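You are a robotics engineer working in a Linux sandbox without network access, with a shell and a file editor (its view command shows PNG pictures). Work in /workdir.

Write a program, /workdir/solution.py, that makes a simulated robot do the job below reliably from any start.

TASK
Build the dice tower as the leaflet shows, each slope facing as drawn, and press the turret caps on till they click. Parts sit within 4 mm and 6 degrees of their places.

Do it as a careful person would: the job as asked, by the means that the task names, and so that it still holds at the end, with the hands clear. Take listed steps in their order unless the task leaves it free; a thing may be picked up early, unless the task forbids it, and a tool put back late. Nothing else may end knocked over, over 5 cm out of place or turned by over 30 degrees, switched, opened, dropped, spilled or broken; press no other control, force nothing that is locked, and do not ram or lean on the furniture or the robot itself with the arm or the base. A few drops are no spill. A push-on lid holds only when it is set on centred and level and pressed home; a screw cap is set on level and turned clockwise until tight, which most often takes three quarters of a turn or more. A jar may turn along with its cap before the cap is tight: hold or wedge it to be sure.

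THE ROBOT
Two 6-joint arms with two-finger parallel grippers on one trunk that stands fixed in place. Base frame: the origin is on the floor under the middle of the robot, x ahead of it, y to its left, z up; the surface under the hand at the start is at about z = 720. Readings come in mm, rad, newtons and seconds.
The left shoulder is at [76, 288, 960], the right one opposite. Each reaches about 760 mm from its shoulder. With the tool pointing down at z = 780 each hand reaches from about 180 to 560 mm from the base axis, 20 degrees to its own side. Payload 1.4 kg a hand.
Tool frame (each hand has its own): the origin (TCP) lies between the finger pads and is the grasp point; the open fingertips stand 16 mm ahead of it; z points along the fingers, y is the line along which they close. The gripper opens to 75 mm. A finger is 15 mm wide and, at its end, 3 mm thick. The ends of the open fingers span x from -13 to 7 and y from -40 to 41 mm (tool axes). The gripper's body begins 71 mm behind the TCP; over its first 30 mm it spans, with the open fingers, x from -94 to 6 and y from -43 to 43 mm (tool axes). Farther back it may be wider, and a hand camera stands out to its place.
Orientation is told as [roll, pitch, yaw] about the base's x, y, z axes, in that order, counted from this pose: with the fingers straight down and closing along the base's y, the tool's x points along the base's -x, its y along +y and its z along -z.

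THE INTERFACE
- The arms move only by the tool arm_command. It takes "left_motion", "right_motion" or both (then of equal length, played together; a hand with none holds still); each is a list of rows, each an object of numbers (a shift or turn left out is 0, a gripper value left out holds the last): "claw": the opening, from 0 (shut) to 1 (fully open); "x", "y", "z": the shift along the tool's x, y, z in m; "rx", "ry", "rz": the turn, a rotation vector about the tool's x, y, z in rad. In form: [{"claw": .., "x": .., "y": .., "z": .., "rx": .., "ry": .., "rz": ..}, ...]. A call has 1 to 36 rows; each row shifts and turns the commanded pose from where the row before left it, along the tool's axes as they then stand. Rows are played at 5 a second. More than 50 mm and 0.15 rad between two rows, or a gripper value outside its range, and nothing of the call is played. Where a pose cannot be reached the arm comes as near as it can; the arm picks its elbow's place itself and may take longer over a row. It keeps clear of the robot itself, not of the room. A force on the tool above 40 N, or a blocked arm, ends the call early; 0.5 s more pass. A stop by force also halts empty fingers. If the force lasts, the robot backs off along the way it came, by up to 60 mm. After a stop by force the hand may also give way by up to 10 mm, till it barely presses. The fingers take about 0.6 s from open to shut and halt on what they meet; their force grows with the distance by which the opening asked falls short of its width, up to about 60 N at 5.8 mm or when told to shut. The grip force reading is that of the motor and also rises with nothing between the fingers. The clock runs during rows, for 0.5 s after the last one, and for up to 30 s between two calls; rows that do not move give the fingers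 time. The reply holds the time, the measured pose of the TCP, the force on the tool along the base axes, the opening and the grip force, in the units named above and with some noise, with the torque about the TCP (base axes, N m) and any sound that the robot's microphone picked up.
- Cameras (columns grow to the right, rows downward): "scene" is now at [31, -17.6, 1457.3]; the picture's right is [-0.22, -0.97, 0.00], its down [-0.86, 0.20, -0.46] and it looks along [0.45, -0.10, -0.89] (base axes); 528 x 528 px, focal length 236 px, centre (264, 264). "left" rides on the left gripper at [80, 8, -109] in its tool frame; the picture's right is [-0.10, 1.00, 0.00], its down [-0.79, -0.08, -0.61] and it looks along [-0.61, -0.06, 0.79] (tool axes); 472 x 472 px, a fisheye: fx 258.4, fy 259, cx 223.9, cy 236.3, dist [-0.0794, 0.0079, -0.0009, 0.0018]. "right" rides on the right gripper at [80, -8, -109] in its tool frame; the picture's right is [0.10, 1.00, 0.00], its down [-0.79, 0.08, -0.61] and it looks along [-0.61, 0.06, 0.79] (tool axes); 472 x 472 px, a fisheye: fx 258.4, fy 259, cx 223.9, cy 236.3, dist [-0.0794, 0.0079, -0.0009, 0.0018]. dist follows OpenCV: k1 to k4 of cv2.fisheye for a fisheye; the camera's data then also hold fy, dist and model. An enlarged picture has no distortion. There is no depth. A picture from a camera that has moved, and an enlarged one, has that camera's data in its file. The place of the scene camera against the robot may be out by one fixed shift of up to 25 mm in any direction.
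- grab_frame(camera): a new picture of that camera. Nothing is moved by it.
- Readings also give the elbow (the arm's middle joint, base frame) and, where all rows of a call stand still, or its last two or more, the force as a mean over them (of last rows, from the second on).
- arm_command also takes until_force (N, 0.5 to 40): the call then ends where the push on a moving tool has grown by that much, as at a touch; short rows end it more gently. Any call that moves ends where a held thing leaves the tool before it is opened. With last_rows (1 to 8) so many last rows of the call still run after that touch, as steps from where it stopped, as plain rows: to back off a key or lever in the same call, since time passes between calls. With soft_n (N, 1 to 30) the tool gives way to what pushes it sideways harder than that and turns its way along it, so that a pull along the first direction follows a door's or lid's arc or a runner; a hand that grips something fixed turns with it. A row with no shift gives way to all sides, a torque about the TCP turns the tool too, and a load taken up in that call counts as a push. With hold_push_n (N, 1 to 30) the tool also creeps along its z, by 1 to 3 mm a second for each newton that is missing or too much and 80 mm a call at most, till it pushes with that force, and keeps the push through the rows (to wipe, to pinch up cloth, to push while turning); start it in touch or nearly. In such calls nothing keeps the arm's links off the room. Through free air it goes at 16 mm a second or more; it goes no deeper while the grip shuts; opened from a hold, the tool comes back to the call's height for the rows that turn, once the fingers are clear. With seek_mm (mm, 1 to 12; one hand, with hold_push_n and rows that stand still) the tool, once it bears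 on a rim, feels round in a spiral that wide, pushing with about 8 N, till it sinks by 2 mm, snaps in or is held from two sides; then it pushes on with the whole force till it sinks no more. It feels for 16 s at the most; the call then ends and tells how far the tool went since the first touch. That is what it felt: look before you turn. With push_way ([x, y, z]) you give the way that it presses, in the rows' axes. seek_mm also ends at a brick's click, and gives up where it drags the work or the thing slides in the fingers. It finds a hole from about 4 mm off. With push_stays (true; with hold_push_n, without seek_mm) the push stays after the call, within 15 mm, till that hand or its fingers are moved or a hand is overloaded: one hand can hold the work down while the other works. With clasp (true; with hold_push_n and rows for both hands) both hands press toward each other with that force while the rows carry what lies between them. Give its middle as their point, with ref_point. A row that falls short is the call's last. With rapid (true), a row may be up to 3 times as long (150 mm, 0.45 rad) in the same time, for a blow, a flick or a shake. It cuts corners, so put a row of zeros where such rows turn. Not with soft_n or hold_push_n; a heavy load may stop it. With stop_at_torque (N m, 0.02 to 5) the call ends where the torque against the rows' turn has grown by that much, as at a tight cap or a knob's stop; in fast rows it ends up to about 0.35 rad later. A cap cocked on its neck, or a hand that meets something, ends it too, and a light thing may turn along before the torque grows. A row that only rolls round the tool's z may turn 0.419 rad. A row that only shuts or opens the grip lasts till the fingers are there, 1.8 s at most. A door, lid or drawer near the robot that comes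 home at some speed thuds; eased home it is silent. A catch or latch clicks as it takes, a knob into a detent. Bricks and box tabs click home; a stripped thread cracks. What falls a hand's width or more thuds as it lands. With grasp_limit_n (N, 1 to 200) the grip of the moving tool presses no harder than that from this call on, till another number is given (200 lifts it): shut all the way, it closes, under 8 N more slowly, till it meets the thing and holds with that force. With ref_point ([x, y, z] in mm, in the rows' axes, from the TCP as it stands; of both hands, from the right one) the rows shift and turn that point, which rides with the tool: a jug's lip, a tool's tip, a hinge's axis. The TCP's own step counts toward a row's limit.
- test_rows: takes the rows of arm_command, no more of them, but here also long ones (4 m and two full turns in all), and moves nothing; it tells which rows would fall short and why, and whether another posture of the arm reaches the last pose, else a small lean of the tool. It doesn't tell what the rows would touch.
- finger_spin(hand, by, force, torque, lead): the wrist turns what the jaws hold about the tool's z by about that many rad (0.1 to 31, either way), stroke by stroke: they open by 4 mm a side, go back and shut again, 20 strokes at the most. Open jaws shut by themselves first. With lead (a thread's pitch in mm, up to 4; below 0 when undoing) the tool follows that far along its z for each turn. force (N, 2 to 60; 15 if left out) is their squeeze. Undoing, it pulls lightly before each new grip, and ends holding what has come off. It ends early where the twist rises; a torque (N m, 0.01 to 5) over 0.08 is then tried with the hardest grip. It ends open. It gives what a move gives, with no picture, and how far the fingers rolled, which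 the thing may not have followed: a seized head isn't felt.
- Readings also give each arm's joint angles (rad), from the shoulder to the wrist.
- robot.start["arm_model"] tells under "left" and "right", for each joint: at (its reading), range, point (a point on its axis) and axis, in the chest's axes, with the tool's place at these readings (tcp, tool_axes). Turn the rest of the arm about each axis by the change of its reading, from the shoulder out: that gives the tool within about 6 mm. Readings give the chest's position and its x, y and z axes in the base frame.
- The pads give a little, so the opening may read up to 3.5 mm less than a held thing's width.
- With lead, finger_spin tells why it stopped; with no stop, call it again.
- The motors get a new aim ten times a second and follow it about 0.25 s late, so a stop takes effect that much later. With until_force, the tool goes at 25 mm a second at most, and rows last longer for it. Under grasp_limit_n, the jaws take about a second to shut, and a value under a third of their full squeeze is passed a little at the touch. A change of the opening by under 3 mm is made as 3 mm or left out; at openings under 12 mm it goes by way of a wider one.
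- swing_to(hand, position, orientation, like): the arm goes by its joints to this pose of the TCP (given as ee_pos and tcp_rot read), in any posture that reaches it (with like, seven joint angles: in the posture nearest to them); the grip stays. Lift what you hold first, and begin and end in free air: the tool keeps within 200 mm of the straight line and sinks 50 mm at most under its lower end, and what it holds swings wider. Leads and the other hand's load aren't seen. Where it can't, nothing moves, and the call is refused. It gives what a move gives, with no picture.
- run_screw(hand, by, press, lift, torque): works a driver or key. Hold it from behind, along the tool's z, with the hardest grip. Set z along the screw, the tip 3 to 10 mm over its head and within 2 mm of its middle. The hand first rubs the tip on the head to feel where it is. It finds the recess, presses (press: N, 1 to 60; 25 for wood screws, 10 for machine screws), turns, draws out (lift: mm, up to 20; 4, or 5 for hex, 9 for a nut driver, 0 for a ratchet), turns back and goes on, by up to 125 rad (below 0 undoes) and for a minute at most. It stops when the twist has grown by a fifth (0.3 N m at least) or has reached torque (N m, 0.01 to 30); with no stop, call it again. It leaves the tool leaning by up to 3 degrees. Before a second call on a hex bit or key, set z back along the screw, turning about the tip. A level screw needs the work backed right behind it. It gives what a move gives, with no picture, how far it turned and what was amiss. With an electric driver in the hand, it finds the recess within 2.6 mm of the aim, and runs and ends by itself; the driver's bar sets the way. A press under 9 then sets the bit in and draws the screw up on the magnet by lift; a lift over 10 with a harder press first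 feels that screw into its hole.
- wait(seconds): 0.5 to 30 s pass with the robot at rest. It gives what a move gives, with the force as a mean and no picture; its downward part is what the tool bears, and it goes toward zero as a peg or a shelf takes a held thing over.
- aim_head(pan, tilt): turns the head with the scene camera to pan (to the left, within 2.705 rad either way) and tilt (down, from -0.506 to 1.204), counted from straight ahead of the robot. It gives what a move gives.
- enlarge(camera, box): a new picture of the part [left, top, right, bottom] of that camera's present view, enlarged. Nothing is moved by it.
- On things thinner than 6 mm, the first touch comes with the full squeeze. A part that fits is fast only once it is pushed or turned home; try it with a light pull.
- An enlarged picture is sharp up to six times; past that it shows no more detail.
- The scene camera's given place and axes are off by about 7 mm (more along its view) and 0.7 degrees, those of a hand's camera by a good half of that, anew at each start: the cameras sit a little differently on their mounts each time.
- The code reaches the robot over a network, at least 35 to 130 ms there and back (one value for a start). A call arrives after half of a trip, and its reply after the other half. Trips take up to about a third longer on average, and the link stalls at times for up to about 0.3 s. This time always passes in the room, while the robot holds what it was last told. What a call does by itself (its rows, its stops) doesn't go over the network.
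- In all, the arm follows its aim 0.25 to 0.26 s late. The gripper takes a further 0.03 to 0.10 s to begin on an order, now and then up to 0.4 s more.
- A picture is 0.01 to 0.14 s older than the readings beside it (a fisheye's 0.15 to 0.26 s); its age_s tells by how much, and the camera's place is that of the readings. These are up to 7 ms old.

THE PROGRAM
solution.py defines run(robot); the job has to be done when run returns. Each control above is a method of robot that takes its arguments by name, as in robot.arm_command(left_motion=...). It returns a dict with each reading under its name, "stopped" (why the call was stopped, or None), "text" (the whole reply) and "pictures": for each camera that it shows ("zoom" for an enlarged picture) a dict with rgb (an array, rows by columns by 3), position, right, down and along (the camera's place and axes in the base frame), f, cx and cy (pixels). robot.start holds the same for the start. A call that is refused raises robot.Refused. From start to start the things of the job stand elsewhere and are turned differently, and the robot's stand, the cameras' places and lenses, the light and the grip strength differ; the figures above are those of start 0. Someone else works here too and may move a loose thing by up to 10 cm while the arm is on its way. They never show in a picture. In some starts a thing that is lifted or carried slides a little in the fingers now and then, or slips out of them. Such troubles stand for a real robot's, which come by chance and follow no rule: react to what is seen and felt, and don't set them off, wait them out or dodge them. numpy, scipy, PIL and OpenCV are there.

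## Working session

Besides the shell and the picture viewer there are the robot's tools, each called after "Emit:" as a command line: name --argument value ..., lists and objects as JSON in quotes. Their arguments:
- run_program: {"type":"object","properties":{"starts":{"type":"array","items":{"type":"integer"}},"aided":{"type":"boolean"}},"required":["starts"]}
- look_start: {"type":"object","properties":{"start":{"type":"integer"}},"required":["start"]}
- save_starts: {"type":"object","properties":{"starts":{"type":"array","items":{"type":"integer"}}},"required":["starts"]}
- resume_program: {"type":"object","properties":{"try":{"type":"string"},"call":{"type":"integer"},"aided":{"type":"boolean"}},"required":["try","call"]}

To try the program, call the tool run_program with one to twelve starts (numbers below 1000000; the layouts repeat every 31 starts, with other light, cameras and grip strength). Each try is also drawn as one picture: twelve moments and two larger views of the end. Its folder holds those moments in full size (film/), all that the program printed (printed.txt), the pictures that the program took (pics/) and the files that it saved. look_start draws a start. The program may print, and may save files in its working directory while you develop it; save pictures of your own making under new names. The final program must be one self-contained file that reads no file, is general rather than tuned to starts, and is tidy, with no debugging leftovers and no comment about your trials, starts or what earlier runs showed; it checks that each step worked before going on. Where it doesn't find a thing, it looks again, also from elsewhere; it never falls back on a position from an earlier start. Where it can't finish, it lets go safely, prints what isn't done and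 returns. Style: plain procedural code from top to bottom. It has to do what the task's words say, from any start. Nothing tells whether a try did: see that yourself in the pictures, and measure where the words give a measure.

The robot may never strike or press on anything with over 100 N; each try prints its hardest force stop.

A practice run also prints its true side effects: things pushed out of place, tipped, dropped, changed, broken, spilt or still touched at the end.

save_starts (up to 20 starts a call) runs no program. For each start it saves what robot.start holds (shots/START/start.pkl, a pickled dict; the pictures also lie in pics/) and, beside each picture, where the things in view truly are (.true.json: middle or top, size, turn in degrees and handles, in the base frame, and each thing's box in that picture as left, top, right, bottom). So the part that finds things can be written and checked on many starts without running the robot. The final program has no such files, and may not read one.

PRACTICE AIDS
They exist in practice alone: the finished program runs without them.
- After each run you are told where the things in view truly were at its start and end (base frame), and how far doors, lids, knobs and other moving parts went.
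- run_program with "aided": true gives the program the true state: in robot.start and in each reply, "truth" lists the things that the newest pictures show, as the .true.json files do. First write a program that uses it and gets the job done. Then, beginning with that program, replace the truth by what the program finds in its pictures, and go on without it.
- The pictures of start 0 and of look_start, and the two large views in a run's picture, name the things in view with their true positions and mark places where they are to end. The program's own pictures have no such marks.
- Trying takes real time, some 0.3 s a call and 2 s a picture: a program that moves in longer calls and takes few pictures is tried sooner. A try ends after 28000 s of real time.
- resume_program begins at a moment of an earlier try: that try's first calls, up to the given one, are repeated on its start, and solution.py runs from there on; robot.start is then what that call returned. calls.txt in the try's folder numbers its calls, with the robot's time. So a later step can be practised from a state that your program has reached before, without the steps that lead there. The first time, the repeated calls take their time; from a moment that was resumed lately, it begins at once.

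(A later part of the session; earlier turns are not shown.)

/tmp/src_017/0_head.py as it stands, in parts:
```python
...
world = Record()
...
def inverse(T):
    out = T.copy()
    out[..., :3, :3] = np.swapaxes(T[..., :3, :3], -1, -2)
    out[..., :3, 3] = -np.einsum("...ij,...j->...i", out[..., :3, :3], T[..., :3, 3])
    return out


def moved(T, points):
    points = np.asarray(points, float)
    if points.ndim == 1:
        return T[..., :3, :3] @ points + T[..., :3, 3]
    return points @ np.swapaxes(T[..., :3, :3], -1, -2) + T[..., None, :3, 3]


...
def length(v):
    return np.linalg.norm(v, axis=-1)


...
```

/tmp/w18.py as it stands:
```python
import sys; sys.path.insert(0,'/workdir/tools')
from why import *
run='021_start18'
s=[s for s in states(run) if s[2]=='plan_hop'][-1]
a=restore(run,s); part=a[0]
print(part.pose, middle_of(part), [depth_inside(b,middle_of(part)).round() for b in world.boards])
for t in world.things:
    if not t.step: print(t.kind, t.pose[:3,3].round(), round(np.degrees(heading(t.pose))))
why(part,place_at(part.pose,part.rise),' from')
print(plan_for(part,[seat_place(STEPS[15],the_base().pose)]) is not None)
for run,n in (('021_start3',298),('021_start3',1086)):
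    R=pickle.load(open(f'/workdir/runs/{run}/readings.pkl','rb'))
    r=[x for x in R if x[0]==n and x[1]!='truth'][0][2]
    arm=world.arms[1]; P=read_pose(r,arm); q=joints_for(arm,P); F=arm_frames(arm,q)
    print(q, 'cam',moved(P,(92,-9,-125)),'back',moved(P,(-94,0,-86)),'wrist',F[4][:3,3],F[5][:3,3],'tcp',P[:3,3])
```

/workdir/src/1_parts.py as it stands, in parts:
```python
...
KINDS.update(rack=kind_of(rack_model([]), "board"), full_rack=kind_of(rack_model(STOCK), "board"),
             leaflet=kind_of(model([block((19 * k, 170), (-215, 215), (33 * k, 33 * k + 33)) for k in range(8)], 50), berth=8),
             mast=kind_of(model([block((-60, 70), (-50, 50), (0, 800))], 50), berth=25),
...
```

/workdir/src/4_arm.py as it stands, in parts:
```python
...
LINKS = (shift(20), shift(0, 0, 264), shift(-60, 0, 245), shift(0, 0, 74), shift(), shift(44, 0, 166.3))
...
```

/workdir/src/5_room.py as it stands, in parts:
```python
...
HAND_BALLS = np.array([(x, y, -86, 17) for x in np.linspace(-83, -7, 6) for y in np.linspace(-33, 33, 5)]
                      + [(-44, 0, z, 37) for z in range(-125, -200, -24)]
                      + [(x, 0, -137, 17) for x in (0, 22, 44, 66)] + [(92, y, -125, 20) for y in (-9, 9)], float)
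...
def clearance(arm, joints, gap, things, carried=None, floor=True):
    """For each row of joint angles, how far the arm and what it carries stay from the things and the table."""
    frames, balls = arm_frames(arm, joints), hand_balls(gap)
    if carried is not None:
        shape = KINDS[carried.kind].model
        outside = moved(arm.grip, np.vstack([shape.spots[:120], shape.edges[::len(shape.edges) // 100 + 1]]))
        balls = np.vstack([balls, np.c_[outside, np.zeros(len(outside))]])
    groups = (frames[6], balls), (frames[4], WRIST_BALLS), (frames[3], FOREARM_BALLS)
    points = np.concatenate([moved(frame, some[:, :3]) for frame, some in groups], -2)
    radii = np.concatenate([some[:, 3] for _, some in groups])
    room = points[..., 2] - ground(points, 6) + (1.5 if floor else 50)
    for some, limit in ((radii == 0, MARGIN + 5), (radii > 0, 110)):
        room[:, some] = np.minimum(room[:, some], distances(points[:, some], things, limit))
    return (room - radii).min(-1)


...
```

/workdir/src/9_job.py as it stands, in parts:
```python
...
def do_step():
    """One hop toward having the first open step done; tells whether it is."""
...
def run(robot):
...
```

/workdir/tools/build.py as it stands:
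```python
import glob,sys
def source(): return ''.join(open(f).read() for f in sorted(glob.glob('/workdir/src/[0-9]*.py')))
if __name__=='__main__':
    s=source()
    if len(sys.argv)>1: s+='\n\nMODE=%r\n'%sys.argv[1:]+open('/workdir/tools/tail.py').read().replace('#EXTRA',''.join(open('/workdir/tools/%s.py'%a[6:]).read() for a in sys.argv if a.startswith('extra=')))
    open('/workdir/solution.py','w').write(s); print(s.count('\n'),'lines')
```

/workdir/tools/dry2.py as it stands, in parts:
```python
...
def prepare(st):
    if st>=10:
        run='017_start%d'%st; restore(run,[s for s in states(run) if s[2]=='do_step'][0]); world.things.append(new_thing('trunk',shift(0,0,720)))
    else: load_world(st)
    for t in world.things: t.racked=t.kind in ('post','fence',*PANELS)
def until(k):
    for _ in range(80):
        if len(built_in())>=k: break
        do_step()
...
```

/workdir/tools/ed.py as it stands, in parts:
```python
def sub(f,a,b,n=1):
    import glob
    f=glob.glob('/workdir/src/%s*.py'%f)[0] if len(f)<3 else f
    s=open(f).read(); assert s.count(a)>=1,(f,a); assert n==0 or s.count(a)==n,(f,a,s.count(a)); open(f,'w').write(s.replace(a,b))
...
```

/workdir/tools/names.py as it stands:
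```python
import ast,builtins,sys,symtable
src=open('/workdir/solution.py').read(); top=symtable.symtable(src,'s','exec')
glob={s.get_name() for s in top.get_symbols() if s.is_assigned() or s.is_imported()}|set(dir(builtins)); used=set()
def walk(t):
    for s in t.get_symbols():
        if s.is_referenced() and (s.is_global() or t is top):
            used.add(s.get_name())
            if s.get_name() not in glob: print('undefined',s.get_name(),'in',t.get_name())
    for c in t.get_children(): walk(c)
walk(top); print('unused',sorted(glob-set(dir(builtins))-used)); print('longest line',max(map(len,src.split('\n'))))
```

View /workdir/runs/021_start8/film.png

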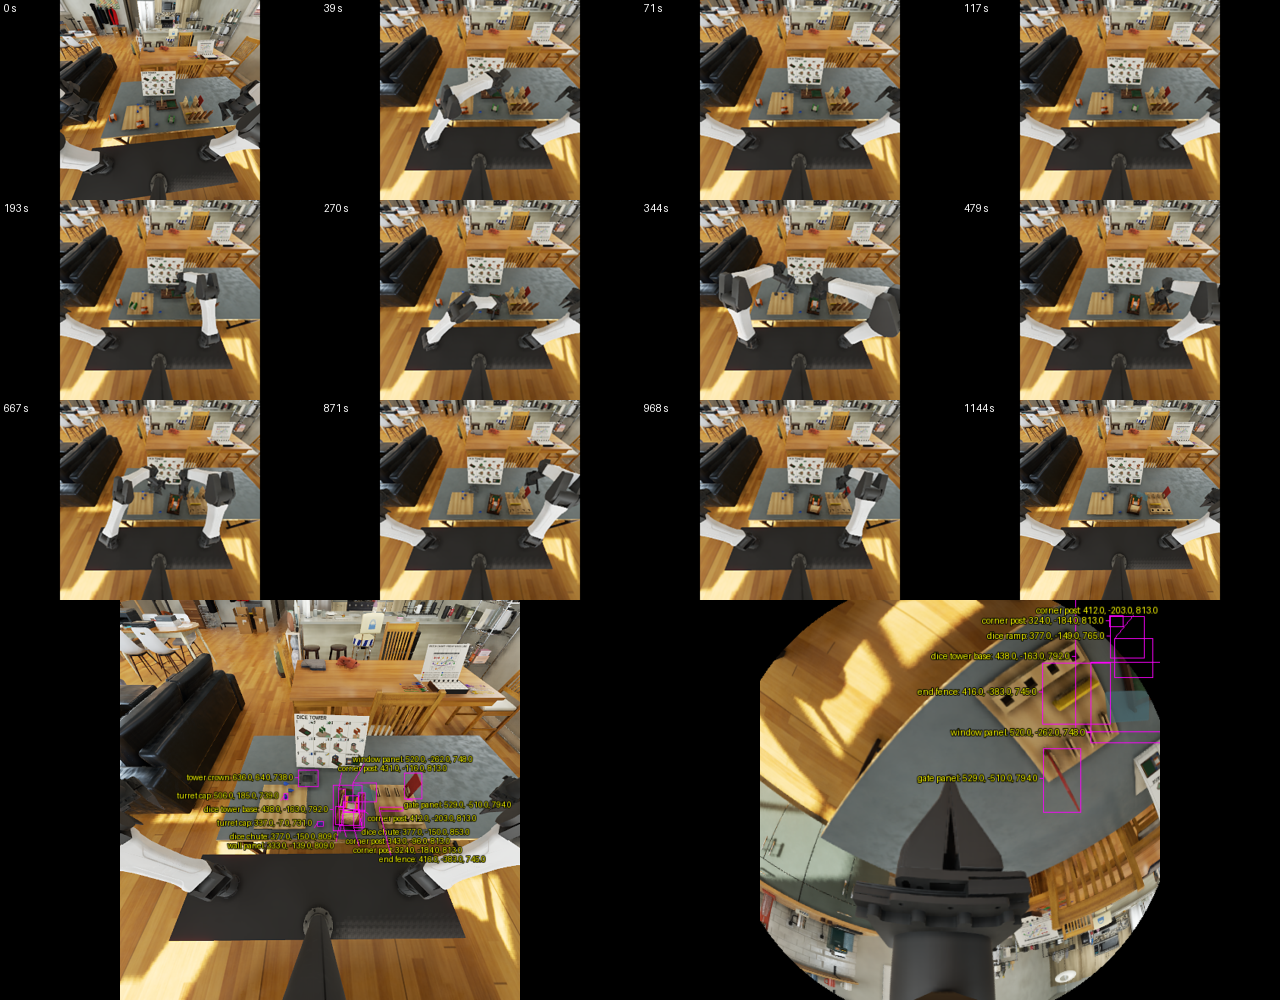

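```bash
cd /workdir && cat tools/ed.py && python3 - <<'E'
import sys; sys.path.insert(0,'tools')
from ed import *
sub('5','''    return (room - radii).min(-1)
''','''    camera = moved(inverse(frames[1]) @ frames[6], HAND_BALLS[-2:, :3])
    from_upper_arm = length(camera - camera.clip(0, LINKS[1][:3, 3])).min(-1) - 62
    return np.minimum((room - radii).min(-1), from_upper_arm)
''')
sub('1',', 50), berth=8),',', 50)),')
E
python3 /tmp/w18.py | tail -5; (python3 tools/dry2.py '[0,1,2,3,4,5,6,7,8,9]' 17 > /tmp/dry_a.txt 2>&1 & python3 tools/dry2.py '[10,11,12,13,14,15,16,17,18,19]' 17 > /tmp/dry_b.txt 2>&1; wait); cat /tmp/dry_a.txt /tmp/dry_b.txt | sed 's/([0-9]*s)//g'
```

```text
def sub(f,a,b,n=1):
    import glob
    f=glob.glob('/workdir/src/%s*.py'%f)[0] if len(f)<3 else f
    s=open(f).read(); assert s.count(a)>=1,(f,a); assert n==0 or s.count(a)==n,(f,a,s.count(a)); open(f,'w').write(s.replace(a,b))
def func(f,name,new):
    import glob,re
    f=glob.glob('/workdir/src/%s*.py'%f)[0]; s=open(f).read()
    m=re.search(r'^def %s\(.*?(?=^\S|\Z)'%name,s,re.S|re.M); m=re.search(r'^def %s\(.*?(?=\n\n\n|\n\Z)'%name,s,re.S|re.M); assert m,name
    s=s[:m.start()]+new.strip('\n')+s[m.end():] if new.strip() else s[:m.start()]+s[m.end()+3:]
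    open(f,'w').write(s)
 from left 0  | free 0
 from right 2 51:6.0 51:1.3 | free 2
True
[-0.04 -0.26  2.45  0.76  0.05  0.06] cam [ 133.52 -305.35  982.59] back [ 323.25 -318.63  978.  ] wrist [ 260.11 -308.83 1047.74] [ 260.11 -308.83 1047.74] tcp [ 246.7 -313.2  876.3]
[-0.51 -0.52  2.27  1.27 -0.95 -0.51] cam [  96.39 -331.66 1032.68] back [ 270.07 -326.95 1110.2 ] wrist [ 190.43 -373.52 1131.1 ] [ 190.43 -373.52 1131.1 ] tcp [ 230.1 -254.8 1013.1]
Still running in the background as job /tmp/bash_jobs.1000/cb9892092d8b (pid 9911).
```

```bash
cd /workdir && cat /tmp/dry_a.txt /tmp/dry_b.txt | sed 's/([0-9]*s)//g'; cat > /tmp/prof.py <<'E'
import sys; sys.path.insert(0,'/workdir/tools')
from dry2 import *
import dry2,cProfile,pstats
prepare(0); dry2.LOG=[]
until(12)
cProfile.run('do_step()','/tmp/p.out')
pstats.Stats('/tmp/p.out').sort_stats('cumtime').print_stats(14)
print({k:len(v) for k,v in world.grasps.items()})
E
python3 /tmp/prof.py | cut -c1-140 | tail -22
```

```text
0 site [360. -70.] -0.22 chL0/0 caR46/40 baL40/40 raL40/40 chL19/20 chL20/20 poR20/20 poR10/10 poR0/0 poR40/40 waR30/30 waR30/30 wiR30/30 gaR30/30 crL25/30 caL*29/5 caL*10/10 caL*40/50 caR15/15 caL*40/50 caR5/5 caL*0/0 caR15/15 caL*40/50 caR0/0 feR20/20
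1 site [360. -50.] -0.22 raL21/20 caR*11/15 baR10/10 raL40/40 chR10/10 chL20/20 poR20/20 poR10/10 poR0/0 poR40/40 waR40/40 waR30/30 wiR30/30 gaR30/30 crL10/10 caL*50/40 caL*1/0 caL*45/40 caL20/20 caR*40/40 caL*50/40 caL0/0 caL*40/50 caR0/0 caL15/15 feR20/20
2 site [ 380. -110.] -0.22 raR0/0 baR0/0 raR*10/10 raR0/0 chR20/20 chL50/50 poR20/20 poR10/10 poR10/10 poR40/40 waR30/30 waR30/30 wiR30/30 gaR30/30 crR20/20 caR15/15 caL16/15 caL*46/45 caR*49/40 caR0/0 caL*40/50 caR0/0 feR20/20
3 site [360. -70.] -0.22 baR*20/20 baR0/0 raL*10/10 raR40/40 chL10/10 chL*10/10 chL20/20 poR20/20 poR10/10 poR0/0 poR30/30 waR30/30 waR30/30 wiR30/30 gaR30/30 crL15/20 caL*5/5 caR*50/40 caR*50/40 caR15/15 caL9/10 caR0/0 caL*3/0 caL*50/40 caR10/10 feR20/20
4 site [380. -90.] -0.22 baL*20/20 baR10/10 raL*30/60 raL40/50 chL*20/20 chL20/20 chL*20/20 chL30/30 poR20/20 poR10/10 poR0/0 poR30/30 waR30/30 waR30/30 wiR30/30 gaR30/30 crR20/20 caL*2/0 caL*40/50 caR15/15 caL*47/40 caR10/10 caL*1/0 caR0/0 caL*15/10 caL*50/40 caR0/0 feR20/20
5 site [360. -70.] -0.22 baR40/40 raL*0/0 raL40/40 chR1/0 chL*0/0 chL20/20 poR20/20 poR10/10 poR0/0 poR40/40 waR30/30 waR30/30 wiR30/30 gaR30/30 crL20/20 caL*29/30 caL*40/40 caL*29/50 caL20/20 caL*40/50 caL10/10 caL*49/10 caL*50/40 caR0/0 caL*40/50 caL20/20 feR20/20
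6 site [340. -10.] -0.22 baL30/30 raL0/0 chR20/20 chL1/0 poR20/20 poR10/10 poR0/0 poR10/10 waR40/40 waR30/30 wiR30/30 gaR30/30 crL10/10 caL*50/40 caL15/15 caL*30/30 caL*40/50 caL*5/5 caL*40/50 caL0/0 caL*49/40 caL20/20 caL10/10 feR20/20
7 site [ 400. -150.] -0.22 baR*20/20 baR10/10 raL*30/30 raL40/40 chR10/10 chL40/40 poR20/20 poR10/10 poR10/10 poR40/40 waR30/30 waR30/30 wiR20/20 gaR30/30 crL34/40 caR*51/40 caR15/15 caL*1/0 caR0/0 caL*41/45 caR10/10 caL*2/0 caR*50/40 caR0/0 feR30/30
8 site [ 380. -150.] -0.22 raL31/30 baR0/0 raL40/40 chR30/30 chL*0/0 chR20/20 poR10/10 poR10/10 poR0/0 poR30/30 waR30/30 waR30/30 wiR20/20 gaR30/30 crL36/40 caL*47/40 caR15/15 caL*8/5 caL*40/50 caR0/0 caL*5/5 caL*29/0 caL*50/40 caR15/15 caL*40/50 caR0/0 feR20/20
10 site [360. -70.] -0.22 crL0/0 baR10/10 raR50/50 chL22/30 chL30/20 poR20/20 poR10/10 poR0/0 poR40/40 waR30/30 waR30/30 wiR20/20 gaR30/30 crL10/10 caL*11/40 caL*0/0 caL*6/5 caL*40/50 caR15/15 caL*5/25 caL*40/50 caL0/0 caL*40/50 caR0/0 caL*40/50 caR0/0 feR20/20
11 site [ 380. -110.] -0.22 baR20/20 raR30/30 chL30/30 chL*10/0 chL30/30 poR20/20 poR10/10 poR0/0 poR40/40 waR30/30 waR30/30 wiR20/20 gaR30/30 crL30/30 caL*13/42 caL*49/40 caR0/0 caL*50/40 caR0/0 caL*20/20 caL*40/50 caR0/0 caL*35/35 caL*40/50 caR0/0 feR20/20
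12 site [360. -70.] -0.22 crR0/0 baL40/40 raL37/40 chL*20/20 chL20/20 chL10/10 poR20/20 poR0/0 poR0/0 poR30/30 waR30/30 waR30/30 wiR30/30 gaR30/30 crR10/10 caL*40/50 caL20/20 caL*0/0 caL*40/50 caL0/0 caL*39/50 caR20/20 caL*40/50 caL20/20 feR20/20
13 site [380. -90.] -0.22 chL10/10 raL20/20 baR20/20 raL*0/0 raR30/30 chL*0/0 chR30/30 chL30/30 poR20/20 poR10/10 poR0/0 poR40/40 waR30/30 waR30/30 wiR20/20 gaR30/30 crL20/20 caL*25/5 caL*50/40 caR15/15 caL*40/50 caL15/15 caL*50/40 caR0/0 caL*50/40 caR20/20 feR20/20
14 site [380. -90.] -0.22 raL0/0 baR30/30 raL*0/0 raL30/30 chL*0/0 chL*50/30 chL*50/40 chL30/30 chL20/20 poR20/20 poR10/10 poR0/0 poR40/40 waR30/30 waR30/30 wiR20/20 gaR30/30 crL20/20 caL*40/50 caR15/15 caL*50/40 caR0/0 caL*5/5 caL*49/40 caR0/0 caL*40/50 caR5/5 feR20/20
Traceback (most recent call last):
  File "/workdir/tools/dry2.py", line 24, in <module>
    prepare(st); LOG=[]
    ~~~~~~~^^^^
  File "/workdir/tools/dry2.py", line 15, in prepare
    run='017_start%d'%st; restore(run,[s for s in states(run) if s[2]=='do_step'][0]); world.things.append(new_thing('trunk',shift(0,0,720)))
                                                  ~~~~~~^^^^^
  File "/workdir/tools/sol.py", line 42, in states
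    with open(f'/workdir/runs/{run}/states.pkl','rb') as f:
         ~~~~^^^^^^^^^^^^^^^^^^^^^^^^^^^^^^^^^^^^^^^^
FileNotFoundError: [Errno 2] No such file or directory: '/workdir/runs/017_start15/states.pkl'

   Ordered by: cumulative time
   List reduced from 176 to 14 due to restriction <14>

   ncalls  tottime  percall  cumtime  percall filename:lineno(function)
        1    0.000    0.000    5.737    5.737 {built-in method builtins.exec}
        1    0.000    0.000    5.737    5.737 <string>:1(<module>)
        1    0.000    0.000    5.737    5.737 /workdir/src/9_job.py:397(do_step)
        1    0.000    0.000    5.718    5.718 /workdir/tools/dry2.py:2(fake_hop)
        1    0.000    0.000    5.718    5.718 /workdir/src/7_plan.py:192(plan_for)
        1    0.100    0.100    4.074    4.074 /workdir/src/7_plan.py:116(plan_hop)
      776    0.689    0.001    3.370    0.004 /workdir/src/5_room.py:37(distances)
      193    0.014    0.000    3.020    0.016 /workdir/src/7_plan.py:88(room_at)
      386    0.086    0.000    2.678    0.007 /workdir/src/5_room.py:49(clearance)
     3623    0.759    0.000    2.355    0.001 /workdir/src/3_find.py:205(box_distances)
    31596    1.762    0.000    1.762    0.000 {method 'reduce' of 'numpy.ufunc' objects}
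        1    0.000    0.000    1.644    1.644 /workdir/src/7_plan.py:186(stages_for)
        2    0.003    0.002    1.644    0.822 /workdir/src/7_plan.py:173(free_places)
     5595    0.008    0.000    1.082    0.000 {method 'max' of 'numpy.ndarray' objects}


{'base': 112, 'ramp': 648, 'chute': 648, 'wall': 468, 'window': 468, 'gate': 468, 'post': 290, 'crown': 48, 'cap': 536, 'fence': 200}
```

```bash
cd /workdir && python3 tools/build.py && python3 tools/names.py && python3 tools/build.py dev=1 && rm -rf /tmp/src_022 && cp -r src /tmp/src_022; df -h /workdir | tail -1; du -sh runs
```

```text
2206 lines
unused ['cap_hold', 'run']
longest line 134
2336 lines
/dev/vda        252G  6.5G   75G   8% /
4.9G	runs
```

Emit:
run_program --starts '[32,37,38,40,44,45,47,50,2,10,12,17]'

```text
start 32: the program ran to its end; ended at 2119 s after 1077 calls; force stops 0; side effects: none; picture: runs/022_start32/film.png
truly, at the start (base frame, mm): dice tower base middle [590.0, -96.0, 792.0], turned -87.0 degrees; dice ramp middle [419.0, -78.0, 742.0], turned 4.0 degrees; dice chute middle [575.0, 413.0, 742.0], turned 43.0 degrees; dice chute middle [344.0, -202.0, 742.0], turned 55.0 degrees; corner post middle [366.0, -332.0, 813.0], turned -100.0 degrees; corner post middle [356.0, -386.0, 813.0], turned -100.0 degrees; corner post middle [346.0, -440.0, 813.0], turned -100.0 degrees; corner post middle [337.0, -495.0, 813.0], turned -100.0 degrees; wall panel middle [543.0, -364.0, 794.0], turned -10.0 degrees; wall panel middle [524.0, -472.0, 794.0], turned -10.0 degrees; gate panel middle [514.0, -526.0, 794.0], turned -10.0 degrees; window panel middle [533.0, -418.0, 794.0], turned -10.0 degrees; tower crown middle [585.0, 124.0, 741.0], turned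 -104.0 degrees; end fence middle [423.0, -383.0, 745.0], turned -100.0 degrees; turret cap middle [313.0, 14.0, 731.0], turned -174.0 degrees; turret cap middle [420.0, 189.0, 739.0], turned 144.0 degrees
truly, at the end (base frame, mm): dice tower base middle [433.0, -64.0, 792.0], turned -13.0 degrees; dice ramp middle [373.0, -49.0, 765.0], turned -14.0 degrees; dice chute middle [374.0, -49.0, 853.0], turned -13.0 degrees; dice chute middle [373.0, -49.0, 809.0], turned 166.0 degrees; corner post middle [427.0, -16.0, 813.0], turned -13.0 degrees; corner post middle [339.0, 4.0, 813.0], turned -13.0 degrees; corner post middle [407.0, -104.0, 813.0], turned -103.0 degrees; corner post middle [319.0, -84.0, 813.0], turned 77.0 degrees; wall panel middle [383.0, -6.0, 809.0], turned -13.0 degrees; wall panel middle [329.0, -40.0, 809.0], turned 77.0 degrees; gate panel middle [418.0, -59.0, 809.0], turned 77.0 degrees; window panel middle [363.0, -94.0, 809.0], turned -13.0 degrees; tower crown middle [373.0, -50.0, 891.0], turned -103.0 degrees; end fence middle [543.0, -89.0, 745.0], turned 77.0 degrees; turret cap middle [319.0, -84.0, 904.0], turned 131.0 degrees; turret cap middle [427.0, -16.0, 904.0], turned -107.0 degrees
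The tower is built.
calls 1077 sim 2118.5 real 4725 cpu 372

start 37: the program ran to its end; ended at 2007 s after 1034 calls; force stops 0; side effects: none; picture: runs/022_start37/film.png
truly, at the start (base frame, mm): dice tower base middle [492.0, -99.0, 792.0], turned -91.0 degrees; dice ramp middle [436.0, 371.0, 750.0], turned 132.0 degrees; dice chute middle [435.0, 173.0, 750.0], turned 96.0 degrees; dice chute middle [354.0, -160.0, 742.0], turned 0.0 degrees; corner post middle [312.0, -303.0, 813.0], turned -93.0 degrees; corner post middle [309.0, -357.0, 813.0], turned -93.0 degrees; corner post middle [307.0, -412.0, 813.0], turned -93.0 degrees; corner post middle [304.0, -467.0, 813.0], turned -93.0 degrees; wall panel middle [492.0, -312.0, 794.0], turned -3.0 degrees; wall panel middle [486.0, -422.0, 794.0], turned -3.0 degrees; gate panel middle [484.0, -477.0, 794.0], turned -3.0 degrees; window panel middle [489.0, -367.0, 794.0], turned -3.0 degrees; tower crown middle [562.0, 186.0, 741.0], turned -159.0 degrees; end fence middle [375.0, -346.0, 745.0], turned -93.0 degrees; turret cap middle [341.0, 407.0, 731.0], turned 101.0 degrees; turret cap middle [411.0, 245.0, 739.0], turned 79.0 degrees
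truly, at the end (base frame, mm): dice tower base middle [397.0, -19.0, 792.0], turned -12.0 degrees; dice ramp middle [337.0, -5.0, 765.0], turned -12.0 degrees; dice chute middle [337.0, -6.0, 853.0], turned -14.0 degrees; dice chute middle [337.0, -6.0, 809.0], turned 168.0 degrees; corner post middle [390.0, 29.0, 813.0], turned -13.0 degrees; corner post middle [303.0, 48.0, 813.0], turned -12.0 degrees; corner post middle [371.0, -59.0, 813.0], turned -102.0 degrees; corner post middle [283.0, -40.0, 813.0], turned 167.0 degrees; wall panel middle [347.0, 38.0, 809.0], turned -13.0 degrees; wall panel middle [293.0, 5.0, 809.0], turned 78.0 degrees; gate panel middle [381.0, -15.0, 809.0], turned 77.0 degrees; window panel middle [327.0, -49.0, 809.0], turned -13.0 degrees; tower crown middle [337.0, -6.0, 891.0], turned 167.0 degrees; end fence middle [507.0, -43.0, 745.0], turned 78.0 degrees; turret cap middle [303.0, 49.0, 904.0], turned 120.0 degrees; turret cap middle [283.0, -40.0, 904.0], turned -93.0 degrees
Trying again: the cap is not where it was.
The tower is built.
calls 1034 sim 2006.7 real 4472 cpu 384

start 38: the program ran to its end; ended at 1997 s after 1033 calls; force stops 0; side effects: none; picture: runs/022_start38/film.png
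truly, at the start (base frame, mm): dice tower base middle [492.0, -100.0, 792.0], turned -102.0 degrees; dice ramp middle [656.0, 363.0, 742.0], turned -65.0 degrees; dice chute middle [304.0, -37.0, 742.0], turned -129.0 degrees; dice chute middle [282.0, 100.0, 750.0], turned -115.0 degrees; corner post middle [307.0, -339.0, 813.0], turned -94.0 degrees; corner post middle [303.0, -394.0, 813.0], turned -94.0 degrees; corner post middle [300.0, -449.0, 813.0], turned -94.0 degrees; corner post middle [296.0, -503.0, 813.0], turned -94.0 degrees; wall panel middle [486.0, -350.0, 794.0], turned -4.0 degrees; wall panel middle [479.0, -460.0, 794.0], turned -4.0 degrees; gate panel middle [476.0, -515.0, 794.0], turned -4.0 degrees; window panel middle [483.0, -405.0, 794.0], turned -4.0 degrees; tower crown middle [547.0, 133.0, 741.0], turned 105.0 degrees; end fence middle [369.0, -383.0, 745.0], turned -94.0 degrees; turret cap middle [369.0, 335.0, 732.0], turned 13.0 degrees; turret cap middle [425.0, 237.0, 743.0], turned -90.0 degrees
truly, at the end (base frame, mm): dice tower base middle [420.0, -79.0, 792.0], turned -12.0 degrees; dice ramp middle [360.0, -67.0, 765.0], turned -12.0 degrees; dice chute middle [360.0, -67.0, 853.0], turned -12.0 degrees; dice chute middle [359.0, -67.0, 809.0], turned 168.0 degrees; corner post middle [413.0, -32.0, 813.0], turned -12.0 degrees; corner post middle [325.0, -13.0, 813.0], turned -12.0 degrees; corner post middle [394.0, -120.0, 813.0], turned -102.0 degrees; corner post middle [306.0, -101.0, 813.0], turned 78.0 degrees; wall panel middle [369.0, -23.0, 809.0], turned -12.0 degrees; wall panel middle [316.0, -56.0, 809.0], turned 78.0 degrees; gate panel middle [404.0, -76.0, 809.0], turned 78.0 degrees; window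 panel middle [350.0, -111.0, 809.0], turned -12.0 degrees; tower crown middle [360.0, -66.0, 891.0], turned 78.0 degrees; end fence middle [530.0, -103.0, 745.0], turned 78.0 degrees; turret cap middle [394.0, -120.0, 904.0], turned -29.0 degrees; turret cap middle [413.0, -32.0, 904.0], turned -117.0 degrees
The tower is built.
calls 1033 sim 1996.9 real 4432 cpu 368

start 40: the program ran to its end; ended at 2029 s after 1037 calls; force stops 0; side effects: none; picture: runs/022_start40/film.png
truly, at the start (base frame, mm): dice tower base middle [539.0, 28.0, 792.0], turned 168.0 degrees; dice ramp middle [580.0, 504.0, 742.0], turned -74.0 degrees; dice chute middle [336.0, 35.0, 742.0], turned 39.0 degrees; dice chute middle [315.0, 375.0, 750.0], turned -140.0 degrees; corner post middle [337.0, -236.0, 813.0], turned -85.0 degrees; corner post middle [342.0, -290.0, 813.0], turned -85.0 degrees; corner post middle [347.0, -345.0, 813.0], turned -85.0 degrees; corner post middle [352.0, -400.0, 813.0], turned -85.0 degrees; wall panel middle [516.0, -219.0, 794.0], turned 5.0 degrees; wall panel middle [526.0, -329.0, 794.0], turned 5.0 degrees; gate panel middle [531.0, -384.0, 794.0], turned 5.0 degrees; window panel middle [521.0, -274.0, 794.0], turned 5.0 degrees; tower crown middle [510.0, 240.0, 741.0], turned -90.0 degrees; end fence middle [405.0, -270.0, 745.0], turned -85.0 degrees; turret cap middle [386.0, 187.0, 739.0], turned 87.0 degrees; turret cap middle [427.0, 343.0, 739.0], turned 97.0 degrees
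truly, at the end (base frame, mm): dice tower base middle [441.0, -68.0, 792.0], turned -11.0 degrees; dice ramp middle [380.0, -56.0, 765.0], turned -11.0 degrees; dice chute middle [381.0, -57.0, 853.0], turned -10.0 degrees; dice chute middle [380.0, -56.0, 809.0], turned 169.0 degrees; corner post middle [433.0, -20.0, 813.0], turned -101.0 degrees; corner post middle [345.0, -3.0, 813.0], turned -11.0 degrees; corner post middle [416.0, -109.0, 813.0], turned -101.0 degrees; corner post middle [327.0, -92.0, 813.0], turned 79.0 degrees; wall panel middle [389.0, -12.0, 809.0], turned -11.0 degrees; wall panel middle [336.0, -47.0, 809.0], turned 79.0 degrees; gate panel middle [424.0, -64.0, 809.0], turned 79.0 degrees; window panel middle [372.0, -100.0, 809.0], turned -11.0 degrees; tower crown middle [381.0, -56.0, 891.0], turned -101.0 degrees; end fence middle [552.0, -89.0, 745.0], turned -101.0 degrees; turret cap middle [345.0, -3.0, 904.0], turned 148.0 degrees; turret cap middle [433.0, -20.0, 904.0], turned -144.0 degrees
Trying again: the cap is not where it was.
Trying again: the cap is not where it was.
The tower is built.
calls 1037 sim 2029.2 real 4477 cpu 370

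start 44: the program ran to its end; ended at 2274 s after 1159 calls; force stops 0; side effects: none; picture: runs/022_start44/film.png
truly, at the start (base frame, mm): dice tower base middle [537.0, -74.0, 792.0], turned 69.0 degrees; dice ramp middle [319.0, -153.0, 742.0], turned 80.0 degrees; dice chute middle [373.0, -35.0, 742.0], turned -71.0 degrees; dice chute middle [363.0, 320.0, 750.0], turned 35.0 degrees; corner post middle [296.0, -283.0, 813.0], turned -97.0 degrees; corner post middle [290.0, -338.0, 813.0], turned -97.0 degrees; corner post middle [283.0, -392.0, 813.0], turned -97.0 degrees; corner post middle [276.0, -447.0, 813.0], turned -97.0 degrees; wall panel middle [475.0, -305.0, 794.0], turned -7.0 degrees; wall panel middle [462.0, -414.0, 794.0], turned -7.0 degrees; gate panel middle [455.0, -469.0, 794.0], turned -7.0 degrees; window panel middle [468.0, -360.0, 794.0], turned -7.0 degrees; tower crown middle [558.0, 162.0, 741.0], turned 27.0 degrees; end fence middle [356.0, -331.0, 745.0], turned -97.0 degrees; turret cap middle [268.0, 7.0, 731.0], turned -121.0 degrees; turret cap middle [429.0, 227.0, 739.0], turned -129.0 degrees
truly, at the end (base frame, mm): dice tower base middle [449.0, -97.0, 792.0], turned -12.0 degrees; dice ramp middle [389.0, -84.0, 765.0], turned -12.0 degrees; dice chute middle [389.0, -84.0, 853.0], turned -12.0 degrees; dice chute middle [389.0, -83.0, 809.0], turned 167.0 degrees; corner post middle [442.0, -49.0, 813.0], turned -103.0 degrees; corner post middle [354.0, -30.0, 813.0], turned -12.0 degrees; corner post middle [423.0, -137.0, 813.0], turned -102.0 degrees; corner post middle [335.0, -119.0, 813.0], turned 78.0 degrees; wall panel middle [398.0, -40.0, 809.0], turned -12.0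 degrees; wall panel middle [345.0, -74.0, 809.0], turned 78.0 degrees; gate panel middle [432.0, -94.0, 809.0], turned 78.0 degrees; window panel middle [379.0, -129.0, 809.0], turned -12.0 degrees; tower crown middle [389.0, -84.0, 891.0], turned -12.0 degrees; end fence middle [559.0, -121.0, 745.0], turned -102.0 degrees; turret cap middle [335.0, -119.0, 904.0], turned 28.0 degrees; turret cap middle [442.0, -49.0, 904.0], turned 40.0 degrees
The tower is built.
calls 1159 sim 2273.9 real 5284 cpu 402

start 45: the program ran to its end; ended at 1580 s after 707 calls; force stops 0; side effects: none; picture: runs/022_start45/film.png
truly, at the start (base frame, mm): dice tower base middle [556.0, -45.0, 792.0], turned 42.0 degrees; dice ramp middle [348.0, -78.0, 742.0], turned 44.0 degrees; dice chute middle [630.0, 309.0, 747.0], turned -104.0 degrees; dice chute middle [338.0, 158.0, 750.0], turned 3.0 degrees; corner post middle [379.0, -274.0, 813.0], turned -102.0 degrees; corner post middle [367.0, -327.0, 813.0], turned -102.0 degrees; corner post middle [355.0, -381.0, 813.0], turned -102.0 degrees; corner post middle [343.0, -435.0, 813.0], turned -102.0 degrees; wall panel middle [555.0, -313.0, 794.0], turned -12.0 degrees; wall panel middle [531.0, -420.0, 794.0], turned -12.0 degrees; gate panel middle [519.0, -474.0, 794.0], turned -12.0 degrees; window panel middle [543.0, -366.0, 794.0], turned -12.0 degrees; tower crown middle [522.0, 198.0, 741.0], turned -90.0 degrees; end fence middle [434.0, -327.0, 745.0], turned -102.0 degrees; turret cap middle [296.0, 255.0, 731.0], turned 137.0 degrees; turret cap middle [461.0, 301.0, 739.0], turned 107.0 degrees
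truly, at the end (base frame, mm): dice tower base middle [454.0, -96.0, 792.0], turned -11.0 degrees; dice ramp middle [393.0, -84.0, 765.0], turned -12.0 degrees; dice chute middle [393.0, -83.0, 809.0], turned 170.0 degrees; dice chute middle [393.0, -84.0, 853.0], turned -11.0 degrees; corner post middle [446.0, -48.0, 813.0], turned -11.0 degrees; corner post middle [358.0, -30.0, 813.0], turned -11.0 degrees; corner post middle [428.0, -136.0, 813.0], turned 168.0 degrees; corner post middle [340.0, -119.0, 813.0], turned 79.0 degrees; wall panel middle [403.0, -39.0, 809.0], turned -12.0 degrees; wall panel middle [349.0, -74.0, 809.0], turned 78.0 degrees; gate panel middle [519.0, -474.0, 794.0], turned -12.0 degrees; window panel middle [675.0, -377.0, 722.0], turned 79.0 degrees; tower crown middle [522.0, 198.0, 741.0], turned -90.0 degrees; end fence middle [434.0, -327.0, 745.0], turned -102.0 degrees; turret cap middle [296.0, 255.0, 731.0], turned 137.0 degrees; turret cap middle [459.0, 300.0, 739.0], turned -153.0 degrees
Trying again: the right arm did not get there (stopped in row 7 (right hand): the held thing left the tool; the commanded pose is now the measured one).
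Trying again: no way to take the window.
Trying again: no way to take the window.
Trying again: no way to take the window.
Trying again: no way to take the window.
Trying again: no way to take the window.
Trying again: no way to take the window.
Trying again: no way to take the window.
Stopped: no way to take the window.
Not built in: window, gate, crown, cap, cap, cap, cap, fence.
calls 707 sim 1580.3 real 3696 cpu 453

start 47: the program ran to its end; ended at 2186 s after 1106 calls; force stops 0; side effects: none; picture: runs/022_start47/film.png
truly, at the start (base frame, mm): dice tower base middle [469.0, -145.0, 792.0], turned -135.0 degrees; dice ramp middle [276.0, -30.0, 742.0], turned -180.0 degrees; dice chute middle [714.0, 267.0, 742.0], turned -7.0 degrees; dice chute middle [439.0, 36.0, 742.0], turned -84.0 degrees; corner post middle [300.0, -341.0, 813.0], turned -89.0 degrees; corner post middle [301.0, -396.0, 813.0], turned -89.0 degrees; corner post middle [302.0, -451.0, 813.0], turned -89.0 degrees; corner post middle [303.0, -506.0, 813.0], turned -89.0 degrees; wall panel middle [480.0, -338.0, 794.0], turned 1.0 degrees; wall panel middle [482.0, -448.0, 794.0], turned 1.0 degrees; gate panel middle [483.0, -503.0, 794.0], turned 1.0 degrees; window panel middle [481.0, -393.0, 794.0], turned 1.0 degrees; tower crown middle [561.0, 138.0, 739.0], turned 7.0 degrees; end fence middle [366.0, -380.0, 745.0], turned -89.0 degrees; turret cap middle [481.0, 238.0, 739.0], turned -76.0 degrees; turret cap middle [398.0, 216.0, 739.0], turned -91.0 degrees
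truly, at the end (base frame, mm): dice tower base middle [450.0, -182.0, 792.0], turned -13.0 degrees; dice ramp middle [390.0, -169.0, 765.0], turned -13.0 degrees; dice chute middle [390.0, -169.0, 853.0], turned -12.0 degrees; dice chute middle [390.0, -168.0, 809.0], turned 167.0 degrees; corner post middle [444.0, -135.0, 813.0], turned -13.0 degrees; corner post middle [356.0, -115.0, 813.0], turned -13.0 degrees; corner post middle [424.0, -223.0, 813.0], turned 167.0 degrees; corner post middle [336.0, -203.0, 813.0], turned -103.0 degrees; wall panel middle [400.0, -125.0, 809.0], turned -13.0 degrees; wall panel middle [346.0, -159.0, 809.0], turned 77.0 degrees; gate panel middle [434.0, -179.0, 809.0], turned 77.0 degrees; window panel middle [380.0, -213.0, 809.0], turned -13.0 degrees; tower crown middle [390.0, -169.0, 891.0], turned -13.0 degrees; end fence middle [577.0, -205.0, 737.0], turned -106.0 degrees; turret cap middle [424.0, -223.0, 904.0], turned 140.0 degrees; turret cap middle [356.0, -115.0, 904.0], turned -83.0 degrees
The tower is built.
calls 1106 sim 2186.4 real 4852 cpu 387

start 50: the program ran to its end; ended at 2701 s after 1370 calls; force stops 2, the hardest at 40 N; side effects: none; picture: runs/022_start50/film.png
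truly, at the start (base frame, mm): dice tower base middle [547.0, -152.0, 792.0], turned 47.0 degrees; dice ramp middle [377.0, 65.0, 750.0], turned -84.0 degrees; dice chute middle [348.0, -80.0, 742.0], turned -9.0 degrees; dice chute middle [369.0, 147.0, 750.0], turned -84.0 degrees; corner post middle [355.0, -371.0, 813.0], turned -96.0 degrees; corner post middle [350.0, -426.0, 813.0], turned -96.0 degrees; corner post middle [344.0, -481.0, 813.0], turned -96.0 degrees; corner post middle [338.0, -535.0, 813.0], turned -96.0 degrees; wall panel middle [534.0, -390.0, 794.0], turned -6.0 degrees; wall panel middle [523.0, -499.0, 794.0], turned -6.0 degrees; gate panel middle [517.0, -554.0, 794.0], turned -6.0 degrees; window panel middle [529.0, -444.0, 794.0], turned -6.0 degrees; tower crown middle [526.0, 98.0, 741.0], turned -166.0 degrees; end fence middle [416.0, -418.0, 745.0], turned -96.0 degrees; turret cap middle [437.0, 312.0, 728.0], turned 89.0 degrees; turret cap middle [475.0, 184.0, 739.0], turned -91.0 degrees
truly, at the end (base frame, mm): dice tower base middle [444.0, -101.0, 792.0], turned -12.0 degrees; dice ramp middle [383.0, -87.0, 765.0], turned -12.0 degrees; dice chute middle [384.0, -88.0, 853.0], turned -12.0 degrees; dice chute middle [383.0, -88.0, 809.0], turned 169.0 degrees; corner post middle [349.0, -34.0, 813.0], turned -12.0 degrees; corner post middle [330.0, -122.0, 813.0], turned 77.0 degrees; wall panel middle [393.0, -44.0, 809.0], turned -12.0 degrees; wall panel middle [340.0, -78.0, 809.0], turned 77.0 degrees; gate panel middle [427.0, -98.0, 809.0], turned 78.0 degrees; window panel middle [374.0, -132.0, 809.0], turned -12.0 degrees; tower crown middle [383.0, -88.0, 891.0], turned 167.0 degrees; end fence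 middle [416.0, -418.0, 745.0], turned -96.0 degrees; turret cap middle [350.0, 350.0, 731.0], turned -163.0 degrees; turret cap middle [437.0, -53.0, 904.0], turned -123.0 degrees; turret cap middle [349.0, -34.0, 904.0], turned -34.0 degrees; turret cap middle [418.0, -141.0, 904.0], turned -71.0 degrees
Trying again: the cap is not where it was.
Trying again: the right arm did not get there (stopped in row 27 (right hand): the held thing left the tool; the commanded pose is now the measured one).
Trying again: something keeps the hand from the cap.
Trying again: something keeps the hand from the cap.
Trying again: the left arm did not get there (stopped in row 20 (left hand): the held thing left the tool; the commanded pose is now the measured one).
Trying again: something keeps the hand from the cap.
Trying again: something keeps the hand from the cap.
Trying again: something keeps the hand from the cap.
Trying again: the left arm did not get there (stopped in row 7 (left hand): the force on the tool passed its limit at 40 N (the readings are from after the stop); the commanded pose is now the measured one).
Trying again: something keeps the hand from the cap.
Trying again: something keeps the hand from the cap.
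Trying again: something keeps the hand from the cap.
Trying again: something keeps the hand from the cap.
Stopped: the left arm did not get there (stopped in row 7 (left hand): the force on the tool passed its limit at 40 N (the readings are from after the stop); the commanded pose is now the measured one).
Not built in: cap, fence.
calls 1370 sim 2700.7 real 5530 cpu 455

start 2: the program ran to its end; ended at 4274 s after 2538 calls; force stops 0; side effects: none; picture: runs/022_start2/film.png
truly, at the start (base frame, mm): dice tower base middle [570.0, -188.0, 792.0], turned -91.0 degrees; dice ramp middle [373.0, -188.0, 742.0], turned -155.0 degrees; dice chute middle [710.0, 233.0, 742.0], turned -23.0 degrees; dice chute middle [351.0, 109.0, 750.0], turned -91.0 degrees; corner post middle [347.0, -408.0, 813.0], turned -87.0 degrees; corner post middle [350.0, -463.0, 813.0], turned -87.0 degrees; corner post middle [352.0, -518.0, 813.0], turned -87.0 degrees; corner post middle [355.0, -573.0, 813.0], turned -87.0 degrees; wall panel middle [527.0, -400.0, 794.0], turned 3.0 degrees; wall panel middle [532.0, -509.0, 794.0], turned 3.0 degrees; gate panel middle [535.0, -564.0, 794.0], turned 3.0 degrees; window panel middle [530.0, -455.0, 794.0], turned 3.0 degrees; tower crown middle [489.0, 51.0, 741.0], turned -91.0 degrees; end fence middle [414.0, -445.0, 745.0], turned -87.0 degrees; turret cap middle [275.0, 36.0, 735.0], turned -168.0 degrees; turret cap middle [457.0, 149.0, 743.0], turned -91.0 degrees
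truly, at the end (base frame, mm): dice tower base middle [446.0, -130.0, 792.0], turned -15.0 degrees; dice ramp middle [386.0, -115.0, 765.0], turned -15.0 degrees; dice chute middle [387.0, -115.0, 853.0], turned -14.0 degrees; dice chute middle [386.0, -115.0, 809.0], turned 166.0 degrees; corner post middle [354.0, -60.0, 813.0], turned -14.0 degrees; corner post middle [418.0, -170.0, 813.0], turned -105.0 degrees; corner post middle [331.0, -147.0, 813.0], turned 75.0 degrees; wall panel middle [398.0, -72.0, 809.0], turned -15.0 degrees; wall panel middle [343.0, -103.0, 809.0], turned 75.0 degrees; gate panel middle [431.0, -126.0, 809.0], turned 75.0 degrees; window panel middle [375.0, -158.0, 809.0], turned -15.0 degrees; tower crown middle [387.0, -115.0, 891.0], turned -105.0 degrees; end fence middle [555.0, -159.0, 745.0], turned 75.0 degrees; turret cap middle [442.0, -82.0, 904.0], turned 47.0 degrees; turret cap middle [354.0, -60.0, 904.0], turned -110.0 degrees; turret cap middle [331.0, -147.0, 904.0], turned 77.0 degrees
Trying again: the base is not where it was.
Trying again: the post does not go into its place.
Trying again: the post does not go into its place.
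Trying again: the post does not go into its place.
Trying again: the gate does not sit right.
Trying again: the right arm did not get there (stopped in row 7 (right hand): the held thing left the tool; the commanded pose is now the measured one).
The tower is built.
calls 2538 sim 4273.9 real 12081 cpu 468

start 10: the program ran to its end; ended at 2443 s after 1222 calls; force stops 0; side effects: none; picture: runs/022_start10/film.png
truly, at the start (base frame, mm): dice tower base middle [583.0, -122.0, 792.0], turned -84.0 degrees; dice ramp middle [373.0, 223.0, 750.0], turned 110.0 degrees; dice chute middle [416.0, 346.0, 747.0], turned -128.0 degrees; dice chute middle [623.0, 217.0, 747.0], turned 80.0 degrees; corner post middle [367.0, -344.0, 813.0], turned -101.0 degrees; corner post middle [357.0, -398.0, 813.0], turned -101.0 degrees; corner post middle [346.0, -452.0, 813.0], turned -101.0 degrees; corner post middle [336.0, -506.0, 813.0], turned -101.0 degrees; wall panel middle [544.0, -378.0, 794.0], turned -11.0 degrees; wall panel middle [523.0, -486.0, 794.0], turned -11.0 degrees; gate panel middle [513.0, -540.0, 794.0], turned -11.0 degrees; window panel middle [533.0, -432.0, 794.0], turned -11.0 degrees; tower crown middle [391.0, -40.0, 733.0], turned 19.0 degrees; end fence middle [423.0, -396.0, 745.0], turned -101.0 degrees; turret cap middle [507.0, 23.0, 728.0], turned -175.0 degrees; turret cap middle [442.0, 139.0, 739.0], turned 84.0 degrees
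truly, at the end (base frame, mm): dice tower base middle [435.0, -85.0, 792.0], turned -13.0 degrees; dice ramp middle [375.0, -72.0, 765.0], turned -12.0 degrees; dice chute middle [374.0, -71.0, 809.0], turned 167.0 degrees; dice chute middle [374.0, -72.0, 853.0], turned -13.0 degrees; corner post middle [428.0, -37.0, 813.0], turned -13.0 degrees; corner post middle [340.0, -18.0, 813.0], turned -13.0 degrees; corner post middle [408.0, -126.0, 813.0], turned -103.0 degrees; corner post middle [320.0, -106.0, 813.0], turned 77.0 degrees; wall panel middle [384.0, -28.0, 809.0], turned -13.0 degrees; wall panel middle [330.0, -62.0, 809.0], turned 77.0 degrees; gate panel middle [418.0, -82.0, 809.0], turned 77.0 degrees; window panel middle [363.0, -116.0, 809.0], turned -13.0 degrees; tower crown middle [374.0, -72.0, 891.0], turned -13.0 degrees; end fence middle [544.0, -111.0, 745.0], turned 77.0 degrees; turret cap middle [320.0, -106.0, 904.0], turned 127.0 degrees; turret cap middle [408.0, -126.0, 904.0], turned 48.0 degrees
Trying again: something keeps the hand from the gate.
The tower is built.
calls 1222 sim 2442.5 real 5342 cpu 412

start 12: the program ran to its end; ended at 2667 s after 1335 calls; force stops 0; side effects: none; picture: runs/022_start12/film.png
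truly, at the start (base frame, mm): dice tower base middle [482.0, 22.0, 792.0], turned -86.0 degrees; dice ramp middle [504.0, 401.0, 749.0], turned 112.0 degrees; dice chute middle [294.0, 312.0, 750.0], turned -108.0 degrees; dice chute middle [254.0, 93.0, 742.0], turned 26.0 degrees; corner post middle [253.0, -251.0, 813.0], turned -93.0 degrees; corner post middle [250.0, -306.0, 813.0], turned -93.0 degrees; corner post middle [248.0, -361.0, 813.0], turned -95.0 degrees; corner post middle [244.0, -416.0, 813.0], turned -93.0 degrees; wall panel middle [433.0, -261.0, 794.0], turned -3.0 degrees; wall panel middle [427.0, -371.0, 794.0], turned -3.0 degrees; gate panel middle [424.0, -426.0, 794.0], turned -3.0 degrees; window panel middle [430.0, -316.0, 794.0], turned -3.0 degrees; tower crown middle [292.0, -50.0, 733.0], turned -59.0 degrees; end fence middle [316.0, -295.0, 745.0], turned -93.0 degrees; turret cap middle [274.0, 497.0, 731.0], turned 162.0 degrees; turret cap middle [383.0, 302.0, 739.0], turned 77.0 degrees
truly, at the end (base frame, mm): dice tower base middle [429.0, -84.0, 792.0], turned -15.0 degrees; dice ramp middle [369.0, -67.0, 765.0], turned -14.0 degrees; dice chute middle [369.0, -67.0, 809.0], turned 164.0 degrees; dice chute middle [368.0, -68.0, 853.0], turned -15.0 degrees; corner post middle [424.0, -36.0, 813.0], turned -106.0 degrees; corner post middle [400.0, -123.0, 813.0], turned -15.0 degrees; corner post middle [337.0, -12.0, 813.0], turned -15.0 degrees; corner post middle [313.0, -99.0, 813.0], turned 75.0 degrees; wall panel middle [381.0, -24.0, 809.0], turned -15.0 degrees; wall panel middle [325.0, -55.0, 809.0], turned 74.0 degrees; gate panel middle [412.0, -80.0, 809.0], turned 75.0 degrees; window panel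 middle [357.0, -111.0, 809.0], turned -16.0 degrees; tower crown middle [369.0, -67.0, 891.0], turned -105.0 degrees; end fence middle [537.0, -114.0, 745.0], turned -105.0 degrees; turret cap middle [424.0, -36.0, 904.0], turned -105.0 degrees; turret cap middle [313.0, -99.0, 904.0], turned 99.0 degrees
Trying again: something holds the left arm back.
Trying again: the right arm did not get there (stopped in row 31 (right hand): the held thing left the tool; the commanded pose is now the measured one).
Trying again: the cap is not where it was.
Trying again: the cap is not where it was.
Trying again: the cap is not where it was.
Trying again: the cap is not where it was.
The tower is built.
calls 1335 sim 2666.9 real 6143 cpu 499

start 17: the program ran to its end; ended at 2476 s after 1266 calls; force stops 0; side effects: none; picture: runs/022_start17/film.png
truly, at the start (base frame, mm): dice tower base middle [624.0, -120.0, 792.0], turned -123.0 degrees; dice ramp middle [373.0, -197.0, 742.0], turned 5.0 degrees; dice chute middle [460.0, 280.0, 750.0], turned 23.0 degrees; dice chute middle [539.0, 388.0, 742.0], turned -18.0 degrees; corner post middle [396.0, -343.0, 813.0], turned -88.0 degrees; corner post middle [398.0, -398.0, 813.0], turned -88.0 degrees; corner post middle [400.0, -453.0, 813.0], turned -88.0 degrees; corner post middle [402.0, -508.0, 813.0], turned -88.0 degrees; wall panel middle [576.0, -336.0, 794.0], turned 2.0 degrees; wall panel middle [580.0, -446.0, 794.0], turned 2.0 degrees; gate panel middle [582.0, -501.0, 794.0], turned 2.0 degrees; window panel middle [578.0, -391.0, 794.0], turned 2.0 degrees; tower crown middle [614.0, 121.0, 741.0], turned 83.0 degrees; end fence middle [463.0, -381.0, 745.0], turned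 -88.0 degrees; turret cap middle [746.0, 429.0, 731.0], turned -31.0 degrees; turret cap middle [525.0, 237.0, 743.0], turned -90.0 degrees
truly, at the end (base frame, mm): dice tower base middle [483.0, -68.0, 792.0], turned -20.0 degrees; dice ramp middle [424.0, -47.0, 765.0], turned -22.0 degrees; dice chute middle [425.0, -46.0, 809.0], turned 159.0 degrees; dice chute middle [424.0, -47.0, 853.0], turned -22.0 degrees; corner post middle [482.0, -20.0, 813.0], turned -20.0 degrees; corner post middle [398.0, 12.0, 813.0], turned -21.0 degrees; corner post middle [451.0, -104.0, 813.0], turned -110.0 degrees; corner post middle [366.0, -73.0, 813.0], turned -20.0 degrees; wall panel middle [440.0, -4.0, 809.0], turned -21.0 degrees; wall panel middle [382.0, -30.0, 809.0], turned 70.0 degrees; gate panel middle [466.0, -62.0, 809.0], turned 70.0 degrees; window panel middle [409.0, -89.0, 809.0], turned -20.0 degrees; tower crown middle [424.0, -47.0, 891.0], turned 70.0 degrees; end fence middle [588.0, -107.0, 745.0], turned 70.0 degrees; turret cap middle [366.0, -73.0, 904.0], turned -141.0 degrees; turret cap middle [482.0, -20.0, 904.0], turned 179.0 degrees
Trying again: the wall does not sit right.
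Trying again: something keeps the hand from the wall.
Trying again: the wall is not where it was.
The tower is built.
calls 1266 sim 2476.4 real 5619 cpu 439
```

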